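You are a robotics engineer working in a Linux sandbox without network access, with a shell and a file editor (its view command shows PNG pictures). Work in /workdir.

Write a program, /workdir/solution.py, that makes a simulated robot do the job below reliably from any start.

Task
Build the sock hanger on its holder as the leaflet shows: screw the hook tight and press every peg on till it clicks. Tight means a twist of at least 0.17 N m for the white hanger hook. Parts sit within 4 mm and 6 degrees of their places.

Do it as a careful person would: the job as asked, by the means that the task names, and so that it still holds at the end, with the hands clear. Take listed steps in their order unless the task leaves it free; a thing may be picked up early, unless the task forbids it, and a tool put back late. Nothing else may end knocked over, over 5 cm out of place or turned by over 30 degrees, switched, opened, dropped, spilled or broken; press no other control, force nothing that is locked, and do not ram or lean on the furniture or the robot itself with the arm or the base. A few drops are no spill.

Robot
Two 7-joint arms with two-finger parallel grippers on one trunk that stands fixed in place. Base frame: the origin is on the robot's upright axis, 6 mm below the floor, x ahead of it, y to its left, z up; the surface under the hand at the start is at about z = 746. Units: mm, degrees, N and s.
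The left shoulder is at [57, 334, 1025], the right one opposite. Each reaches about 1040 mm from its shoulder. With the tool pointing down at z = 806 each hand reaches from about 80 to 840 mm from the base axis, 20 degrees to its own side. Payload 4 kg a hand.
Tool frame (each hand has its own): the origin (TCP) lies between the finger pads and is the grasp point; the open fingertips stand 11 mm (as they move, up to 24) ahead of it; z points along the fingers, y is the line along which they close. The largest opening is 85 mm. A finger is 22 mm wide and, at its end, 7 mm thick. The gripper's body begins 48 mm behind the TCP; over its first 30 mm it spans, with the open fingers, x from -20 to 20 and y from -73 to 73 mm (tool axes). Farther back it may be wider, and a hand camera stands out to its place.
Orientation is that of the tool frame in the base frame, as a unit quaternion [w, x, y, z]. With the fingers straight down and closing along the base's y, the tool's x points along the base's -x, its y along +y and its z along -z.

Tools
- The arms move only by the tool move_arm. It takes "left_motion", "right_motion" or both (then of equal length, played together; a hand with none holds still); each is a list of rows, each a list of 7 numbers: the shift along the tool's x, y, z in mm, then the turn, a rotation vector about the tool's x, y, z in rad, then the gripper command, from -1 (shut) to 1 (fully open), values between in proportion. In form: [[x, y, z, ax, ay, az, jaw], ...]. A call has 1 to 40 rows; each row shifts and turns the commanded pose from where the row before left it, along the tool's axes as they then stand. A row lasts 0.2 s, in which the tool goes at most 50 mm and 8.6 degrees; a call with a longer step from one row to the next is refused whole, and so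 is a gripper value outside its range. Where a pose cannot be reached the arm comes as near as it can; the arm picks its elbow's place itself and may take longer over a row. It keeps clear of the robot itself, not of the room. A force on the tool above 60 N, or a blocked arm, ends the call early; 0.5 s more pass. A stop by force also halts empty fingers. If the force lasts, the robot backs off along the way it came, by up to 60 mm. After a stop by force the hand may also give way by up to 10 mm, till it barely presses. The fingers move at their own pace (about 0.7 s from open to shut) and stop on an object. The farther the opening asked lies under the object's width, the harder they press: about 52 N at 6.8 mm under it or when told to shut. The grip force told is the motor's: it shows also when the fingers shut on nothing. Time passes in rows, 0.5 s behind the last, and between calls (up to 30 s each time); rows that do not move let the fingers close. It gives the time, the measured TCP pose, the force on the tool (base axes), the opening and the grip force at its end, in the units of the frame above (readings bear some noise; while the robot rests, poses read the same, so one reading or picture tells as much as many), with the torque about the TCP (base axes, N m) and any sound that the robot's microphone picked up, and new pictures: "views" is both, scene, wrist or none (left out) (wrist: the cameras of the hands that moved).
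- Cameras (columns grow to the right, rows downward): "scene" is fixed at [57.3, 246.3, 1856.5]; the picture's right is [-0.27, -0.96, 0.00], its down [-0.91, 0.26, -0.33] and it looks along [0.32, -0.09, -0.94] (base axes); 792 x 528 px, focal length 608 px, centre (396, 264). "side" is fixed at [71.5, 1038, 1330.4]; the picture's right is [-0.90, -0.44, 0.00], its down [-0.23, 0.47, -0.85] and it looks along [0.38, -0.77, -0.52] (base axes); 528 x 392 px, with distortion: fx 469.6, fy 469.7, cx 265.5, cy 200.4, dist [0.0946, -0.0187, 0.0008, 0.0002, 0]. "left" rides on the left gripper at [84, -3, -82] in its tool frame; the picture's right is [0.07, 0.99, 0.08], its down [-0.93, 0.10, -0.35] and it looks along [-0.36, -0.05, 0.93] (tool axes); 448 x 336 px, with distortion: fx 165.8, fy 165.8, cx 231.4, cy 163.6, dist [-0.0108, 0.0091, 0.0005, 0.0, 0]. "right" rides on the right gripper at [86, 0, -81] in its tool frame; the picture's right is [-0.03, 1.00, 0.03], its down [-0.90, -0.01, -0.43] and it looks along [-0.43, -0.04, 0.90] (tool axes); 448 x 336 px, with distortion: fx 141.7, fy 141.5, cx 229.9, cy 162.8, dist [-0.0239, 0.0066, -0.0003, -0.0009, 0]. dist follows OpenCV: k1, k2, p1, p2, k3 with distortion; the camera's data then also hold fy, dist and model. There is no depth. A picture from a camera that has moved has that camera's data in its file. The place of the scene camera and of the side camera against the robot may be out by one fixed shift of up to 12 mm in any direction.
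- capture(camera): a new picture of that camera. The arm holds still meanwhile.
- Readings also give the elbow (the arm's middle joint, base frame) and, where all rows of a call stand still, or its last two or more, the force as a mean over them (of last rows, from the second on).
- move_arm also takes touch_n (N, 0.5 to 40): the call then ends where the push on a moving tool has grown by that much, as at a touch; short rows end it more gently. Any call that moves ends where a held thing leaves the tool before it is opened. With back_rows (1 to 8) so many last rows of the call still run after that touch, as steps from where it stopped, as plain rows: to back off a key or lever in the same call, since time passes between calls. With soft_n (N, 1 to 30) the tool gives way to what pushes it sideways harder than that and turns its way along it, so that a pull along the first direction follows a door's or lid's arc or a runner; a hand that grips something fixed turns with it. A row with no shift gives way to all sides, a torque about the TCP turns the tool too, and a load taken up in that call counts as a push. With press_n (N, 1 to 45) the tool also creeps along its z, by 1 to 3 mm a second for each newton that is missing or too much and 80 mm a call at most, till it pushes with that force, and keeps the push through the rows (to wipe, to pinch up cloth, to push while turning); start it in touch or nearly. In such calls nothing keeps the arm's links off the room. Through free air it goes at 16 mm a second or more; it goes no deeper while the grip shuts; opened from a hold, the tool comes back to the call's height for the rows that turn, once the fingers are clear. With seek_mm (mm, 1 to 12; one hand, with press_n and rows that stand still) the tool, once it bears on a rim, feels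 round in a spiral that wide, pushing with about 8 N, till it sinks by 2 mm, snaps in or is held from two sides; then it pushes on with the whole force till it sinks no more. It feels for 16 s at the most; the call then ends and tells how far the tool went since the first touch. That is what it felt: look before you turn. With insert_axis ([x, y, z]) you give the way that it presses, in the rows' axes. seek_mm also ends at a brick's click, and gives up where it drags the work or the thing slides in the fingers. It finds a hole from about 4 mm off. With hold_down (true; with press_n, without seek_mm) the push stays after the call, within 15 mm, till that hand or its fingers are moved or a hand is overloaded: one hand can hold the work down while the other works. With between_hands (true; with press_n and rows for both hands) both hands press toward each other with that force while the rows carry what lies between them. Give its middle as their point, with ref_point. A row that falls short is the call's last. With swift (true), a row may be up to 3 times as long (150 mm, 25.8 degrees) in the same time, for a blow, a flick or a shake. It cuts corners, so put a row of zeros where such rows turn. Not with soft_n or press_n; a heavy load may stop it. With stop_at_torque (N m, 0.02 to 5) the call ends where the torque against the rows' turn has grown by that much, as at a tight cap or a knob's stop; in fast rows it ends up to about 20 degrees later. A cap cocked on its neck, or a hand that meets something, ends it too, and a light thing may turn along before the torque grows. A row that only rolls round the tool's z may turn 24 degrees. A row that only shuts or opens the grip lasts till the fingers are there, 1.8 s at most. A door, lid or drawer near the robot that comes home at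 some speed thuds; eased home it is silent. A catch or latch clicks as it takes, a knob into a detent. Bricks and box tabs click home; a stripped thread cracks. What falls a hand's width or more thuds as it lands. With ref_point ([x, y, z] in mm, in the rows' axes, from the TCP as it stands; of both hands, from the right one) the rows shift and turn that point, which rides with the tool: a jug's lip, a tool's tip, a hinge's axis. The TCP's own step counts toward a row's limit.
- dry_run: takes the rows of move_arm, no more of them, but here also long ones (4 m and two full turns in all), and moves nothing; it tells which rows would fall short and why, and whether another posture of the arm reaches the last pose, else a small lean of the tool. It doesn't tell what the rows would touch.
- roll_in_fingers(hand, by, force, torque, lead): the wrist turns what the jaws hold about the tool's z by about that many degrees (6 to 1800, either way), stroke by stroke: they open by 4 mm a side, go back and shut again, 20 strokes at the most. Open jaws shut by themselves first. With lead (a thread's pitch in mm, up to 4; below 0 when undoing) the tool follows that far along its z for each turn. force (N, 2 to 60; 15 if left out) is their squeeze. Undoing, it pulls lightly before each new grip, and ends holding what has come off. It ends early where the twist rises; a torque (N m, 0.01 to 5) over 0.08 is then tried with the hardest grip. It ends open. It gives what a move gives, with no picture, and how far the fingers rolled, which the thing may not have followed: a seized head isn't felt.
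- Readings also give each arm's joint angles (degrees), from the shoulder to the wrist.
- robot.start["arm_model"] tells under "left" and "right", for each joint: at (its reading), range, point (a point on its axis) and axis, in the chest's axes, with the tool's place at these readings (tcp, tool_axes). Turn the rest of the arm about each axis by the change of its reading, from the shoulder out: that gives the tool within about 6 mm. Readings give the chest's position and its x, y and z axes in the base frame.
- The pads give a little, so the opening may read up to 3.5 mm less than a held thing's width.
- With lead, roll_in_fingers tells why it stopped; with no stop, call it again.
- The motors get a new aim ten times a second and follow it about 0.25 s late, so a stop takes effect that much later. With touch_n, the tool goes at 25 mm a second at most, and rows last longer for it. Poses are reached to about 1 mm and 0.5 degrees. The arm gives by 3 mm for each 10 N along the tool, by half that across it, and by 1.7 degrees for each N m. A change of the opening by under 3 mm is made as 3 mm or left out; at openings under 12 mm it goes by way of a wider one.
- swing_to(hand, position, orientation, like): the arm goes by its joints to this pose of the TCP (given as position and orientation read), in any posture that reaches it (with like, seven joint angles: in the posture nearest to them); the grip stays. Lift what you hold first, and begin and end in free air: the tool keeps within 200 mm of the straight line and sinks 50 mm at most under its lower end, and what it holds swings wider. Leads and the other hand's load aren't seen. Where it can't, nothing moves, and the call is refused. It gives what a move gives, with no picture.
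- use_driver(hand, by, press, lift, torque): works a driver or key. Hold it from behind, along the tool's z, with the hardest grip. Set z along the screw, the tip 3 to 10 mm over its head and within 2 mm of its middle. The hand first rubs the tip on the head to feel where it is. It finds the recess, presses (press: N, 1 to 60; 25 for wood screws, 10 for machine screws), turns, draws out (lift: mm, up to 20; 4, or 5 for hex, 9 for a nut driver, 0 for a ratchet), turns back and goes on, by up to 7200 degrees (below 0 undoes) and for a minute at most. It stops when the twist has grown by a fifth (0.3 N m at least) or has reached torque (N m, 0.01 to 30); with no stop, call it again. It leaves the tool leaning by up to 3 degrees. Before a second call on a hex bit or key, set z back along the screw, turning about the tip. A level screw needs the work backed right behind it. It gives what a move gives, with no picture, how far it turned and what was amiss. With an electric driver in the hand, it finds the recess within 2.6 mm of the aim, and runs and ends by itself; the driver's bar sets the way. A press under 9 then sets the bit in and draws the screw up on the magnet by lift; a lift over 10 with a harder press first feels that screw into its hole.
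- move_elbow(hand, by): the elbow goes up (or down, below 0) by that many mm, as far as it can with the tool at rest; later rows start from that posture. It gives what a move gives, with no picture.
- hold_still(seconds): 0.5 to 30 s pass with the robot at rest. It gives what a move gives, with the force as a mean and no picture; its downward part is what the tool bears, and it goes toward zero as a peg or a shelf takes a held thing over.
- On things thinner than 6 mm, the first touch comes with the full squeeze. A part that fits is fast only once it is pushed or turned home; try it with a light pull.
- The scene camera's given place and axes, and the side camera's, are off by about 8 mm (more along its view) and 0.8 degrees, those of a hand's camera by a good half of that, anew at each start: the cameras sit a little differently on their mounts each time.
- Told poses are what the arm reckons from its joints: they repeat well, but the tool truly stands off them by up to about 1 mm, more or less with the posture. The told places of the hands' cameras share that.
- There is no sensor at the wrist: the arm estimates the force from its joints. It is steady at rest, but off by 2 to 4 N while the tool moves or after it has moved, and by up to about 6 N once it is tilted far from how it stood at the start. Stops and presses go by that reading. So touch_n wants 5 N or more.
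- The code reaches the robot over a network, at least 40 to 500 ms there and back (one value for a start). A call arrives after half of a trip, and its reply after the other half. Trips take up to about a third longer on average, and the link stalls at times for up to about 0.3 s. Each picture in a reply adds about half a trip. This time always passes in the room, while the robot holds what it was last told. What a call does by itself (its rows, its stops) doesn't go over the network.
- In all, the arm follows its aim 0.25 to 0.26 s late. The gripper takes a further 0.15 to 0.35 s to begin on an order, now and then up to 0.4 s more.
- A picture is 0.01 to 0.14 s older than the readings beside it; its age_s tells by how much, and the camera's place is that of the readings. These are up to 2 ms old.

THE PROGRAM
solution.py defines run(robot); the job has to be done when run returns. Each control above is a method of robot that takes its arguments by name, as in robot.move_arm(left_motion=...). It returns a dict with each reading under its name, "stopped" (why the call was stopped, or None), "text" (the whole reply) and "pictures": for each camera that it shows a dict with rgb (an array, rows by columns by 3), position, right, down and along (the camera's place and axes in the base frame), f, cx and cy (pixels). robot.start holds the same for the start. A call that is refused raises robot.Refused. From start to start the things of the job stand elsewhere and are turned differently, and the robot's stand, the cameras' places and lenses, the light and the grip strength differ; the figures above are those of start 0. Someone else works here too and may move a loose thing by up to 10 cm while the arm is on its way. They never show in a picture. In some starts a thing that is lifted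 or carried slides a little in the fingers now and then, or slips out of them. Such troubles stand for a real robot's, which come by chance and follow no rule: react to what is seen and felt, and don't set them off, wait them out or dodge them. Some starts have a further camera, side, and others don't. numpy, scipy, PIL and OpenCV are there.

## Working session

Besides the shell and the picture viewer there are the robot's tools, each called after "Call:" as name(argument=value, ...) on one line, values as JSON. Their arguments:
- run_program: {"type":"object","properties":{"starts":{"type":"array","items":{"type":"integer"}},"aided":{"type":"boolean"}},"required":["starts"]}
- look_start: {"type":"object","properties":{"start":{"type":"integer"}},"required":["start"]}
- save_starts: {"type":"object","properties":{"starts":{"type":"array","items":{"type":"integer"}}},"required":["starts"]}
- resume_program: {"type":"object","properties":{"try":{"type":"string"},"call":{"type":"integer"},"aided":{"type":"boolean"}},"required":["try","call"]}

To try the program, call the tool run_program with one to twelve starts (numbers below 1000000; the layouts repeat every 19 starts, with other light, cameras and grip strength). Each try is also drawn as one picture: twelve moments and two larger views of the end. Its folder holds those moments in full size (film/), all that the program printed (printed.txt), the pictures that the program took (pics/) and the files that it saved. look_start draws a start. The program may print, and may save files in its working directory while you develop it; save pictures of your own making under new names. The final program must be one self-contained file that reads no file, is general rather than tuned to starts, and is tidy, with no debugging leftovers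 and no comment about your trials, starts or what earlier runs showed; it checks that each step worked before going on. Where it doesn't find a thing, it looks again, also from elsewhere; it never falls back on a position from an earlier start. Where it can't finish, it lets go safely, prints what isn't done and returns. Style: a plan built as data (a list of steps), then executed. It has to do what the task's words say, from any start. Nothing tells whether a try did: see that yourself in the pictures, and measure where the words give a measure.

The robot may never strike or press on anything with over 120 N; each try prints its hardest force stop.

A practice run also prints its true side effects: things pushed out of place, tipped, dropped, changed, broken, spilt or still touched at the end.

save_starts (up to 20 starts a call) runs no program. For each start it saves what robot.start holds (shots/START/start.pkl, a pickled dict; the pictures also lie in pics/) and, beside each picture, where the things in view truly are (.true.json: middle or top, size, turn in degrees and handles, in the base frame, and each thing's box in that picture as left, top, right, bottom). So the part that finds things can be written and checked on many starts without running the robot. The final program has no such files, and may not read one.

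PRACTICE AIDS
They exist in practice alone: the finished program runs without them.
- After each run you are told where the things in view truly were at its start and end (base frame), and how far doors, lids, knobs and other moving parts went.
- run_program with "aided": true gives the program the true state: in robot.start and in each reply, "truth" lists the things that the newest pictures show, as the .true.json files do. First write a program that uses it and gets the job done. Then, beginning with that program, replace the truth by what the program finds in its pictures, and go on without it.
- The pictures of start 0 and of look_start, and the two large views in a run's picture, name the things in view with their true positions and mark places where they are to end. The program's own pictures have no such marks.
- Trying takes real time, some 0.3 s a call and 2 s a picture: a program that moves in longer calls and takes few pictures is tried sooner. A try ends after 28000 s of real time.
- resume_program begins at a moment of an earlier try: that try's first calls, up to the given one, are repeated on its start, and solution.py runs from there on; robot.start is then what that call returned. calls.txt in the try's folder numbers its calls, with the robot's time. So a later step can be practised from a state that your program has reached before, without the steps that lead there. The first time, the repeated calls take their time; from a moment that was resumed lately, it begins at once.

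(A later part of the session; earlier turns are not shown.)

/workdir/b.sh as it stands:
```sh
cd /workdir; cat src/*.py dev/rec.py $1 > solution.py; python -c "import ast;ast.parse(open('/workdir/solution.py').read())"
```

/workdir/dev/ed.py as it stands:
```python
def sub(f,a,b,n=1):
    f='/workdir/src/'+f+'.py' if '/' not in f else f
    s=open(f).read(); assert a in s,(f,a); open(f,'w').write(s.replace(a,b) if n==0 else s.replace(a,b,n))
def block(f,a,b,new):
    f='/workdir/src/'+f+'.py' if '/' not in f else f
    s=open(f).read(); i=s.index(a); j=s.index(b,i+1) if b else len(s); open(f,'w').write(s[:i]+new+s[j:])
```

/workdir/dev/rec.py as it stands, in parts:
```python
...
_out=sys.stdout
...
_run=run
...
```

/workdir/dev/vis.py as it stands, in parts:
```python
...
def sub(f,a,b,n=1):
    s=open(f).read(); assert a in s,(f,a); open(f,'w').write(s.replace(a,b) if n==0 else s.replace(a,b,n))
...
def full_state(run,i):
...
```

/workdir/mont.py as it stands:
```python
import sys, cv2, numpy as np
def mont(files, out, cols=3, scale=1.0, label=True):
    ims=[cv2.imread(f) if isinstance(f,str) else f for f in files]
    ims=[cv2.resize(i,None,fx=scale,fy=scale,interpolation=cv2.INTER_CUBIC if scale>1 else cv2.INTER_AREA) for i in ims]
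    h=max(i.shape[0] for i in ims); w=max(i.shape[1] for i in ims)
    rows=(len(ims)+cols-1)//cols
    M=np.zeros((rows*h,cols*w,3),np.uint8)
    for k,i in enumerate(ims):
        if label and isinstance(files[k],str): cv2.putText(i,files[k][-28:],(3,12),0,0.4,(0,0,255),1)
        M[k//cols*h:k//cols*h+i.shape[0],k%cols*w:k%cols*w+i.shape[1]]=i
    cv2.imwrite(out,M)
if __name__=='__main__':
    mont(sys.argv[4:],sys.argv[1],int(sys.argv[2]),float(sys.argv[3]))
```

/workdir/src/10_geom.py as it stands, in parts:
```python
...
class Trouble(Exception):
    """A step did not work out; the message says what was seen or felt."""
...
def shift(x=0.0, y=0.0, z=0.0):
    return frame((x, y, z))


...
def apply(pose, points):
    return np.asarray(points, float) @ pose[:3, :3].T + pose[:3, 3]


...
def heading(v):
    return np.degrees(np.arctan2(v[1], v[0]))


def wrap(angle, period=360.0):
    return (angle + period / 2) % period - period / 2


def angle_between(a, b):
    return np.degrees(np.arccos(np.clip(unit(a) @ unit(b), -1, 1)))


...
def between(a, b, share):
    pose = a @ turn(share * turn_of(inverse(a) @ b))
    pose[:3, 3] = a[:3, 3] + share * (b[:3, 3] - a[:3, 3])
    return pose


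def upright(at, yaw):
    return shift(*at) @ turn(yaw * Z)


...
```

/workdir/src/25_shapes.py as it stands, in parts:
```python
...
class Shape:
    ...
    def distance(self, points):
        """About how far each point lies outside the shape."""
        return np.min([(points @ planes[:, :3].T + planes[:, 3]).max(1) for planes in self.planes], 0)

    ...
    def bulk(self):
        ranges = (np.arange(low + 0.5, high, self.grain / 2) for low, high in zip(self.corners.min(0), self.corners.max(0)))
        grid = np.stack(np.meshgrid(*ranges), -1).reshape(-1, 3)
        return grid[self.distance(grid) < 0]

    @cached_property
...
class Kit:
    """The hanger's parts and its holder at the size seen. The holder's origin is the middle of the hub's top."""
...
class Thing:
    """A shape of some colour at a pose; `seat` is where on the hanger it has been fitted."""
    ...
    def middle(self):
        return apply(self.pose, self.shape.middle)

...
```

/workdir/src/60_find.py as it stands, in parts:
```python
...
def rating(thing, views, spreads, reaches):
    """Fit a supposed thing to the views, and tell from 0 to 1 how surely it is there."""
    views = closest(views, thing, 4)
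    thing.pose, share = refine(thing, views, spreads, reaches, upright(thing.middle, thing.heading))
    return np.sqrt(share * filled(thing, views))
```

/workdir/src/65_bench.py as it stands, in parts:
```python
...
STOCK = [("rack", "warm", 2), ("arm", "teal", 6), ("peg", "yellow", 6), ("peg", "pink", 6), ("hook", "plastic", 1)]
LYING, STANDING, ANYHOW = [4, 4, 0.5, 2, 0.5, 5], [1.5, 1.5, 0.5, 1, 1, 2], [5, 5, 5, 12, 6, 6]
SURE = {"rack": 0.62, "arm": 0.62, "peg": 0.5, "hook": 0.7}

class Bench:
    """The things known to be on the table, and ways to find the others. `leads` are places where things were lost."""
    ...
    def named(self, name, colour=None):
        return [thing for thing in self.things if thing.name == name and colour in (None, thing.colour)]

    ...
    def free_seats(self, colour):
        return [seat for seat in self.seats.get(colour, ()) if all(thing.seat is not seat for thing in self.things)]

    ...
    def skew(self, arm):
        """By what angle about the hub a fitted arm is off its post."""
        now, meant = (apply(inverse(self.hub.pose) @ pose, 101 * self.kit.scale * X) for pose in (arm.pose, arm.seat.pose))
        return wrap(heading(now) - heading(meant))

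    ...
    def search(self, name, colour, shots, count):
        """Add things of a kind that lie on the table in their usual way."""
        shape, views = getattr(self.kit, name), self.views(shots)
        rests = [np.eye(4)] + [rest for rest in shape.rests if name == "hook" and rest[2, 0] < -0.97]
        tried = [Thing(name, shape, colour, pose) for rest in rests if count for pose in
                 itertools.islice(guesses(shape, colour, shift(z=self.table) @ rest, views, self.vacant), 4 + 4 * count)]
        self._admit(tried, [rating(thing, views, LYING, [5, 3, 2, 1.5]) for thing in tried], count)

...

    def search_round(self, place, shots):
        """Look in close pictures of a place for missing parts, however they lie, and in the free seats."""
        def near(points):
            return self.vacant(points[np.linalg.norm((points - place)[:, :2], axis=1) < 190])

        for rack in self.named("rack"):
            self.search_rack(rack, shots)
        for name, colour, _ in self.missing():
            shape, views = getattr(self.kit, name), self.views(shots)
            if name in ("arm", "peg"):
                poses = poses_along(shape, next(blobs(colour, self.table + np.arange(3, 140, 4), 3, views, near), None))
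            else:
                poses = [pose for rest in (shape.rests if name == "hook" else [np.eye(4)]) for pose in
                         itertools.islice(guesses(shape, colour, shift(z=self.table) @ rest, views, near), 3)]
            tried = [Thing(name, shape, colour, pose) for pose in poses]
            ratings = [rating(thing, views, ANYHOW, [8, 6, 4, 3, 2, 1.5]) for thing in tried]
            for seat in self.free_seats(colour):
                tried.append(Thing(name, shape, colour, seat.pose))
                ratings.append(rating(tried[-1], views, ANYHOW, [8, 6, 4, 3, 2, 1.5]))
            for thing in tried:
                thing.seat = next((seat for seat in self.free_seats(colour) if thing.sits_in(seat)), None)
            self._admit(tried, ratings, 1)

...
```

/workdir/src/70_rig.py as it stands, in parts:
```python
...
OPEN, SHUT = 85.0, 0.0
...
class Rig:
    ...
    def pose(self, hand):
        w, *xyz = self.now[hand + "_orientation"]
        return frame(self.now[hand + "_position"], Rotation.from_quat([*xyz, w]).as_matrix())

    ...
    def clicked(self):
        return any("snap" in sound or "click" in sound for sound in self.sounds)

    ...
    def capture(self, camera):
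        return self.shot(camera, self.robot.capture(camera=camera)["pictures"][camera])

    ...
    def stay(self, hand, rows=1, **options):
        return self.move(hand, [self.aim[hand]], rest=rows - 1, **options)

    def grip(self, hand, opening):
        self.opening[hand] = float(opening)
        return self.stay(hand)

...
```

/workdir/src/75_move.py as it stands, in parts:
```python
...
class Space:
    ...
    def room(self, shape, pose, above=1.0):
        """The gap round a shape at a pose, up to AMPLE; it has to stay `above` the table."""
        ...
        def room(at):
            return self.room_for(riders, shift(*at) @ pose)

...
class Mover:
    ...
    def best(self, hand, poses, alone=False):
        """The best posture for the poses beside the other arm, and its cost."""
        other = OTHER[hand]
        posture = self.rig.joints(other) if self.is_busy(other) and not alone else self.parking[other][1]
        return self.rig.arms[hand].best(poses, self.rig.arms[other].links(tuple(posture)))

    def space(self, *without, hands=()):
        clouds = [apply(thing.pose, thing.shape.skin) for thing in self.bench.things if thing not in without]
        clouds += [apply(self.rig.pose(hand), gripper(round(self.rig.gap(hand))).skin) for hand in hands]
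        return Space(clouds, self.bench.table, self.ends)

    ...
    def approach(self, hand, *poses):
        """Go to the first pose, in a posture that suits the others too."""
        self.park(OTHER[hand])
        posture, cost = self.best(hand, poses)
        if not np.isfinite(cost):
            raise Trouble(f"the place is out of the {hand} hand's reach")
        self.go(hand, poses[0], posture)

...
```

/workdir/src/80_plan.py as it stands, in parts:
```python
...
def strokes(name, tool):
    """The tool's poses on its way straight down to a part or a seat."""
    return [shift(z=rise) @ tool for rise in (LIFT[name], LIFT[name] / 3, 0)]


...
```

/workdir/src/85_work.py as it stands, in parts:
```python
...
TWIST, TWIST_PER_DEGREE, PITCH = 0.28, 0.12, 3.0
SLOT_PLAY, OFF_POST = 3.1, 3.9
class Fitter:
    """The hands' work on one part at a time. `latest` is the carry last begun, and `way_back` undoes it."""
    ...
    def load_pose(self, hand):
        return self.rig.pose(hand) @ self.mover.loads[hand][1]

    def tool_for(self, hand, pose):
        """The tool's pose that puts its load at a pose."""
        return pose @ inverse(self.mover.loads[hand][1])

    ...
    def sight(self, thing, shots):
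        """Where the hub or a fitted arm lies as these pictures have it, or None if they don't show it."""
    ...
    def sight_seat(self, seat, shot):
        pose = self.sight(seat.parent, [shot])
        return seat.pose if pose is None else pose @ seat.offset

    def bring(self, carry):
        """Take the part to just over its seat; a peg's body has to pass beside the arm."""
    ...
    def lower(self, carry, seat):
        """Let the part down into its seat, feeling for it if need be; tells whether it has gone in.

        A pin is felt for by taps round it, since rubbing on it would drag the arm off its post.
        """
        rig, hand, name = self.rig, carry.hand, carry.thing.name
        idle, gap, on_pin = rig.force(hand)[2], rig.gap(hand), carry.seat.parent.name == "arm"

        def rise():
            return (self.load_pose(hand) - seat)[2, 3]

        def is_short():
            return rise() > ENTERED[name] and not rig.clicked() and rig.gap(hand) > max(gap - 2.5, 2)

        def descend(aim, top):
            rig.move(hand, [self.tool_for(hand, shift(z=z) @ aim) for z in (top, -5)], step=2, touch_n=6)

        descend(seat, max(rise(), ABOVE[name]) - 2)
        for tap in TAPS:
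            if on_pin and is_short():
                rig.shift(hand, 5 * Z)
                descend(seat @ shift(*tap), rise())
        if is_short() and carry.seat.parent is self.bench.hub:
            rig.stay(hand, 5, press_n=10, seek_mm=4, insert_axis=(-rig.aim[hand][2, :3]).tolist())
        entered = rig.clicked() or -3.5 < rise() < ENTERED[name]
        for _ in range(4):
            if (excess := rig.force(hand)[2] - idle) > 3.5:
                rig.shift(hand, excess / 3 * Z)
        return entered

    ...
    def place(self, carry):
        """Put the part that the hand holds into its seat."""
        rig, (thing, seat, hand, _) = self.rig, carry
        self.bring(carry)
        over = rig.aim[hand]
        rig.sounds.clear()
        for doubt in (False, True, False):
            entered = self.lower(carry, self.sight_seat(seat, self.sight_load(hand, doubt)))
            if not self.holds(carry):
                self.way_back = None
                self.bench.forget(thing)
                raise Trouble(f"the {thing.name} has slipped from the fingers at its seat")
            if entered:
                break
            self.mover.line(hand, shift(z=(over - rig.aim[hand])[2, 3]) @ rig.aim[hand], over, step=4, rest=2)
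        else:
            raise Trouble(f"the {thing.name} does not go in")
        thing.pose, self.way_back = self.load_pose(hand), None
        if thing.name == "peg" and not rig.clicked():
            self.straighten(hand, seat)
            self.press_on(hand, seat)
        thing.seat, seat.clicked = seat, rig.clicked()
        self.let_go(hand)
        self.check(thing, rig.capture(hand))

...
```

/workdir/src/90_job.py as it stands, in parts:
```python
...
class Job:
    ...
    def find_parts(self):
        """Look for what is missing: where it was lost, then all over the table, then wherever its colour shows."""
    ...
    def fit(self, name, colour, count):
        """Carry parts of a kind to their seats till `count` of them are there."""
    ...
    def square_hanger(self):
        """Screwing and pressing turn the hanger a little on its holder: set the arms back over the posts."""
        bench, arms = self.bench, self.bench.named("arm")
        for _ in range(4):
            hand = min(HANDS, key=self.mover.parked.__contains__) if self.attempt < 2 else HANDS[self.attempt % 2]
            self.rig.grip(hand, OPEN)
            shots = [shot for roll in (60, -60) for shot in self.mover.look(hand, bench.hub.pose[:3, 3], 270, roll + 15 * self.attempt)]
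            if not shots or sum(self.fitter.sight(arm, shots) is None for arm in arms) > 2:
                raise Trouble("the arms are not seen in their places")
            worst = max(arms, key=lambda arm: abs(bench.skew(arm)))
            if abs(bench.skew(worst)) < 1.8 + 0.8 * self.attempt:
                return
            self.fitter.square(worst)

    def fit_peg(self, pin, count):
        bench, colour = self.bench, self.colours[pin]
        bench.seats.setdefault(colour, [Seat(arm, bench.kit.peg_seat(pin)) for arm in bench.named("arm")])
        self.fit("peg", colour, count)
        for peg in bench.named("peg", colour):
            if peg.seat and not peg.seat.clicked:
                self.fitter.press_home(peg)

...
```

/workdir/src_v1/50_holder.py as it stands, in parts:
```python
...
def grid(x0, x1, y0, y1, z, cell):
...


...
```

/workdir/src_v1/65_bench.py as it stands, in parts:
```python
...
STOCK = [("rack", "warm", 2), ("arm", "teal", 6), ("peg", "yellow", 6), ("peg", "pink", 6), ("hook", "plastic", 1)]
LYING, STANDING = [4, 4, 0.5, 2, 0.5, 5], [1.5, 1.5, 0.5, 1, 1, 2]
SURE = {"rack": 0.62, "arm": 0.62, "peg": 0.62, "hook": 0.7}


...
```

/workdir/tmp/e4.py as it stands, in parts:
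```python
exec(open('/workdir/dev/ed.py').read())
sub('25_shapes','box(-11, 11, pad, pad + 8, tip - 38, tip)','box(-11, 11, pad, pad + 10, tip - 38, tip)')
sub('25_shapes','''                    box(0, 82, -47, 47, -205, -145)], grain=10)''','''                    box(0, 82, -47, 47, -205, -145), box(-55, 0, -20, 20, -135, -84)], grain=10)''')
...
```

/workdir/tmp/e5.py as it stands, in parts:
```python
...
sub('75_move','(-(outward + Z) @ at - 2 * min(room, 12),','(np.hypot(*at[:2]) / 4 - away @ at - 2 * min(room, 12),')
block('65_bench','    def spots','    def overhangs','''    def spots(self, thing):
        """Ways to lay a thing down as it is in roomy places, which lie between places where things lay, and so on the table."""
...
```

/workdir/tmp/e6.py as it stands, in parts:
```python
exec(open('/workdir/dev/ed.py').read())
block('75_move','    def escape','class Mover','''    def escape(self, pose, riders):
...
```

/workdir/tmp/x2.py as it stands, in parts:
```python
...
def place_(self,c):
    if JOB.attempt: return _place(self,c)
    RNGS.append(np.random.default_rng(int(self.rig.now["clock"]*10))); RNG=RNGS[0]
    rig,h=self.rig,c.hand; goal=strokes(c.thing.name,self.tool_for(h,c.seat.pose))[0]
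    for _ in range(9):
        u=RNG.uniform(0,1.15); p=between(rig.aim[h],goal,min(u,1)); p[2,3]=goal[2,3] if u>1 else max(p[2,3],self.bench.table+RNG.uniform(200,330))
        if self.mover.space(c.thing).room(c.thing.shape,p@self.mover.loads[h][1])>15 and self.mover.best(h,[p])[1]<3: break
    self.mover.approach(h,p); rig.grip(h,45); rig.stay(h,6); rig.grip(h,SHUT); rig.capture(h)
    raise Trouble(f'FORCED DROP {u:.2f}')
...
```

```bash
cd /workdir && export OMP_NUM_THREADS=1; cat > tmp/e.py <<'EOF'
exec(open('dev/ed.py').read())
sub('25_shapes','''        grid = np.stack(np.meshgrid(*ranges), -1).reshape(-1, 3)
        return grid[self.distance(grid) < 0]
''','''        layers = (layer.reshape(-1, 3) for layer in np.stack(np.meshgrid(*ranges), -1))
        return np.vstack([layer[self.distance(layer) < 0] for layer in layers])
''')
sub('65_bench','''    def search_round(self''','''    def settled(self, thing):
        """A like thing at rest on the table or on the holder's base."""
        on_base = np.linalg.norm((thing.middle - self.hub.pose[:3, 3])[:2]) < Kit.BASE_RADIUS * self.kit.scale
        floor = self.table + on_base * (Kit.BASE_TOP - Kit.TABLE) * self.kit.scale
        rest = max(thing.shape.rests, key=lambda rest: rest[2, :3] @ thing.pose[2, :3])
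        place = upright([*thing.middle[:2], floor], heading(thing.pose[:3, :3] @ rest[0, :3]))
        return Thing(thing.name, thing.shape, thing.colour, place @ shift(*-apply(rest, thing.shape.middle)[:2]) @ rest)

    def search_round(self''')
sub('65_bench','''            for seat in self.free_seats(colour):
                tried.append''','''            for best in np.argsort(ratings)[-5:]:
                tried.append(self.settled(tried[best]))
                ratings.append(rating(tried[-1], views, RESTING, [4, 3, 2, 1.5]) + 0.05)
            for seat in self.free_seats(colour):
                tried.append''')
sub('65_bench','''LYING, STANDING, ANYHOW = [4, 4, 0.5, 2, 0.5, 5], [1.5, 1.5, 0.5, 1, 1, 2], [5, 5, 5, 12, 6, 6]
''','''LYING, STANDING = [4, 4, 0.5, 2, 0.5, 5], [1.5, 1.5, 0.5, 1, 1, 2]
RESTING, ANYHOW = [3, 3, 0.1, 0.5, 0.5, 3], [5, 5, 5, 12, 6, 6]
''')
EOF
python tmp/e.py; cat > tmp/k3.py <<'EOF'
# offline replay of search_round events
exec(open('dev/vis.py').read())
import re
_admit=Bench._admit; OUT=[]
def adm(self,tried,ratings,count):
    OUT.append((tried,ratings)); return _admit(self,tried,ratings,count)
Bench._admit=adm; _st=Bench.settled
def st(self,t): r=_st(self,t); r.st=True; return r
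Bench.settled=st
def terr(th,T):
    c=[t for t in T if th.name in t['name']]
    if not c: return '?'
    t=min(c,key=lambda t:np.linalg.norm(t['centre']-th.middle)); d=t['centre']-th.middle
    return f"xy{np.hypot(*d[:2]):.1f} z{d[2]:.1f} t{angle_between(th.pose[:3,2],Z):.0f}/{t.get('tilt','')} y{wrap(t['yaw']-heading(th.pose[:3,0])):.0f}"
runs=[r.split('/')[1] for r in sorted(glob.glob('runs/0[23][0-9]_*/out.txt')) if r[5:8]>='029' and 'search_round' in open(r).read()] if len(sys.argv)<3 else sys.argv[2:]
for run in runs[int(sys.argv[1])::2]:
    n=0; ev=[]
    for l in open(f'runs/{run}/out.txt'):
        if l.startswith('  pic'): n=int(l.split()[1])
        if '> search_round' in l: ev.append((n,eval(re.search(r'\[.*?\]',l)[0])))
    for n,place in ev[:int(99 if '53' not in run else 1)]:
        try: rig,S,b,m=full_state(run,n)
        except Exception as e: break
        sh=[s for s in S[n-3:n+1] if s.tag=='look']; OUT.clear(); k=len(b.things); b.search_round(np.array(place),sh); T=sum((s.rec['truth'] for s in sh),[])
        o=[run[1:3]+run[-2:],n]
        for tried,r in OUT[-1:]:
            for flag in (False,True):
                c=[(q,t) for q,t in zip(r,tried) if hasattr(t,'st')==flag]
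                if c: q,t=max(c,key=lambda x:x[0]); o.append(f"| {t.name} {q:.2f}{'*'*(t in b.things)} {terr(t,T)}")
        print(*o,flush=True)
EOF
(timeout 570 python tmp/k3.py 0 > tmp/o1.txt 2>&1 & timeout 570 python tmp/k3.py 1 > tmp/o2.txt 2>&1; wait; cat tmp/o1.txt tmp/o2.txt | cut -c1-120)
```

```text
2938 27 | hook 0.74 xy0.4 z-0.2 t94/94 y-174 | hook 0.74* xy0.5 z-0.4 t95/94 y-137
2938 39 | arm 0.94 xy0.7 z0.0 t0/0 y-0 | arm 0.99* xy0.7 z0.1 t0/0 y-0
2938 74 | peg 0.81* xy1.6 z0.9 t4/3 y-1 | peg 0.42 xy0.8 z25.3 t0/3 y-0
2938 79 | peg 0.58* xy2.0 z-2.4 t2/3 y22 | peg 0.26 xy8.3 z3.7 t0/0 y21
2938 84 | peg 0.76* xy0.3 z1.3 t3/3 y5 | peg 0.38 xy2.9 z25.3 t0/3 y-14
2938 89 | peg 0.78* xy0.2 z1.2 t3/3 y5 | peg 0.50 xy2.1 z25.3 t0/3 y5
2950 74 | peg 0.80 xy0.8 z-0.5 t89/85 y76 | peg 0.84* xy1.3 z2.0 t82/85 y-1
2950 78 | peg 0.79 xy1.6 z-0.8 t85/85 y-39 | peg 0.81* xy1.6 z2.0 t82/85 y-0
2950 82 | peg 0.68 xy1.5 z0.5 t86/85 y38 | peg 0.75* xy1.7 z2.0 t82/85 y-1
2950 86 | peg 0.65 xy1.6 z-1.2 t85/85 y13 | peg 0.70* xy1.6 z2.0 t82/85 y-1
3146 29 | arm 0.95 xy1.1 z-1.7 t90/90 y-0 | arm 1.00* xy1.1 z0.0 t90/90 y-0
3146 41 | arm 0.93 xy1.1 z2.7 t171/0 y1 | arm 0.88 xy2.0 z0.2 t179/0 y2
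3146 50 | arm 0.95* xy0.3 z-1.3 t90/93 y0 | arm 0.82 xy1.5 z7.8 t90/93 y1
3146 62 | arm 0.88 xy0.6 z-1.5 t84/90 y0 | arm 0.91* xy0.6 z-0.2 t90/90 y0
3146 74 | arm 0.66 xy7.0 z23.7 t112/116 y-165 | arm 0.37 xy10.1 z55.1 t90/116 y-174
3146 78 | arm 0.85 xy1.0 z-0.8 t82/90 y-0 | arm 0.90* xy0.8 z-0.2 t90/90 y-0
3146 82 | arm 0.90 xy0.8 z0.2 t90/90 y-0 | arm 0.95* xy0.8 z-0.2 t90/90 y-0
3146 94 | arm 0.90 xy0.5 z-2.5 t0/0 y-0 | arm 0.95* xy0.6 z-0.2 t0/0 y-0
3146 103 | arm 0.94 xy0.5 z-1.6 t82/90 y-0 | arm 0.98* xy0.5 z-0.2 t90/90 y-0
3146 114 | hook 0.97* xy1.5 z-0.5 t106/106 y180 | hook 0.92 xy1.4 z-2.2 t106/106 y-178
3146 131 | peg 0.88 xy0.9 z-3.3 t85/85 y10 | peg 0.92* xy0.5 z-0.4 t82/85 y-1
3146 135 | peg 0.92 xy0.7 z-0.7 t85/85 y0 | peg 0.95* xy0.7 z-0.4 t82/85 y-0
3146 139 | peg 0.94 xy0.5 z-0.5 t85/85 y-5 | peg 0.98* xy0.4 z-0.4 t82/85 y-1
3146 151 | peg 0.73 xy0.9 z-2.8 t92/90 y1 | peg 0.73* xy0.1 z1.0 t90/90 y-1
3146 156 | peg 0.77 xy0.4 z-1.2 t91/90 y1 | peg 0.81* xy0.2 z1.0 t90/90 y-0
3146 160 | peg 0.90* xy0.3 z0.9 t0/0 y-0
3146 164 | peg 0.90 xy0.9 z-1.7 t92/90 y-1 | peg 0.95* xy1.0 z-1.2 t90/90 y-1
3146 174 | peg 0.85* xy0.4 z-0.8 t101/100 y-0 | peg 0.71 xy2.2 z3.6 t82/100 y-152
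3146 178 | peg 0.86 xy0.6 z-0.5 t85/85 y-4 | peg 0.89* xy0.6 z-0.4 t82/85 y-0
3146 182 | peg 0.94 xy0.2 z-0.6 t85/85 y-5 | peg 0.97* xy0.3 z-0.4 t82/85 y-1
3220 34 | arm 0.91 xy0.6 z4.4 t175/0 y-0 | arm 0.97* xy0.5 z-0.3 t0/0 y0
3220 38 | arm 0.91 xy0.3 z0.5 t5/0 y0 | arm 0.94* xy0.4 z-0.3 t0/0 y0
3220 43 | arm 0.68 xy8.3 z-14.2 t17/0 y5 | arm 0.81 xy3.5 z0.1 t180/0 y3
3220 52 | arm 0.98 xy1.2 z1.2 t0/0 y0 | arm 1.04* xy1.5 z-0.3 t0/0 y0
3220 68 | arm 0.84 xy1.3 z-0.1 t1/0 y0 | arm 0.90* xy1.3 z-0.3 t0/0 y0
3220 97 | peg 0.83* xy1.4 z1.1 t3/3 y4 | peg 0.51 xy0.2 z21.6 t0/3 y4
3220 105 | peg 0.80* xy1.7 z1.1 t3/3 y2 | peg 0.53 xy2.7 z21.6 t0/3 y4
3220 115 | peg 0.83* xy2.1 z0.8 t1/2 y0 | peg 0.21 xy10.7 z21.6 t0/0 y47
3220 126 | peg 0.83* xy2.5 z1.2 t4/3 y-1 | peg 0.55 xy2.9 z21.6 t0/3 y-1
3239 105 | peg 0.90* xy44.3 z-0.6 t3/0 y2 | peg 0.44 xy43.9 z31.4 t0/0 y115
3263 27 | hook 0.98 xy0.6 z-0.3 t94/94 y170 | hook 1.00* xy0.7 z-0.2 t94/94 y132
2940 28 | arm 0.93 xy0.2 z0.7 t1/0 y-0 | arm 0.97* xy0.2 z-0.2 t0/0 y-0
2940 36 | arm 0.95 xy0.6 z-0.5 t119/90 y0 | arm 1.00* xy0.5 z-0.2 t90/90 y0
2940 40 | arm 0.70 xy0.5 z-5.1 t55/90 y180 | arm 0.92* xy0.8 z-0.2 t90/90 y-0
2940 45 | arm 0.93 xy0.6 z-0.8 t84/90 y0 | arm 0.99* xy0.6 z-0.2 t90/90 y0
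2940 51 | arm 0.93 xy0.3 z-1.2 t84/90 y-0 | arm 0.99* xy0.3 z-0.2 t90/90 y-0
3153 29 | arm 0.98 xy1.3 z-2.0 t96/90 y0 | arm 1.00* xy1.2 z1.8 t90/90 y0
3238 90 | peg 0.85 xy1.0 z-3.4 t95/90 y-0 | peg 0.90* xy0.8 z-0.3 t90/90 y-0
3238 95 | peg 0.93 xy1.3 z-0.3 t86/86 y0 | peg 0.99* xy1.1 z0.2 t84/86 y-2
3260 34 | arm 0.68 xy0.7 z-2.5 t152/0 y3 | arm 0.73 xy0.7 z0.7 t180/0 y-1
3264 28 | arm 0.51 xy12.3 z-21.1 t90/90 y162 | arm 0.57 xy25.4 z-5.8 t0/90 y179
3264 58 | arm 0.89 xy0.8 z-0.5 t82/90 y0 | arm 0.92* xy0.8 z-0.7 t90/90 y0
3264 65 | arm 0.90 xy0.6 z-0.2 t90/90 y0 | arm 0.96* xy0.6 z-0.7 t90/90 y0
```

```bash
cd /workdir && export OMP_NUM_THREADS=1; cat > tmp/e.py <<'EOF'
exec(open('dev/ed.py').read())
sub('65_bench','np.argsort(ratings)[-5:]','np.argsort(ratings)[-8:]')
sub('85_work','''        pose = self.sight(seat.parent, [shot])
''','''        pose = self.sight(seat.parent, [shot])
        if seat.parent.name == "arm" and abs(self.bench.skew(seat.parent)) > OFF_POST:
            raise Trouble("an arm has dropped off its post")
''')
sub('85_work','''        thing.seat, seat.clicked = seat, rig.clicked()
''','''        thing.pose, thing.seat, seat.clicked = self.load_pose(hand), seat, rig.clicked()
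''')
sub('90_job','''        for _ in range(4):
            hand = min''','''        for _ in range(9):
            hand = min''')
sub('90_job','1.8 + 0.8 * self.attempt','min(1.8 + 0.4 * self.attempt, 3)')
sub('90_job','''        self.fit("peg", colour, count)
''','''        if max(abs(bench.skew(arm)) for arm in bench.named("arm")) > OFF_POST - 0.5:
            self.find_parts()
            self.square_hanger()
        self.fit("peg", colour, count)
''')
EOF
python tmp/e.py; cat > tmp/x5.py <<'EOF'
import os
SN=int(os.getcwd().split('start')[-1]); RNG=np.random.default_rng(SN); _place=Fitter.place
if SN%19==1: TWIST=0.5
def place_(self,c):
    if JOB.attempt or SN%19==1 or RNG.uniform()>{'arm':.17,'hook':.5,'peg':.2}[c.thing.name]: return _place(self,c)
    rig,h=self.rig,c.hand; goal=strokes(c.thing.name,self.tool_for(h,c.seat.pose))[0]
    for _ in range(19):
        u=RNG.uniform(0,1.2); p=between(rig.aim[h],goal,min(u,1)); p[2,3]=goal[2,3]
        if self.mover.space(c.thing).room(c.thing.shape,p@self.mover.loads[h][1])>10 and self.mover.best(h,[p])[1]<3: break
    self.mover.approach(h,p); rig.grip(h,45); rig.stay(h,6); rig.grip(h,SHUT); rig.capture(h)
    raise Trouble('FORCED')
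Fitter.place=place_
def run(robot):
    try: _run(robot)
    except Exception: print('CRASH',traceback.format_exc()[-900:].replace('\n',' | '))
    _out.write(open('out.txt').read().split('\n')[-2][:60]+'\n')
EOF
sh b.sh tmp/x5.py
```

```text
(no output)
```

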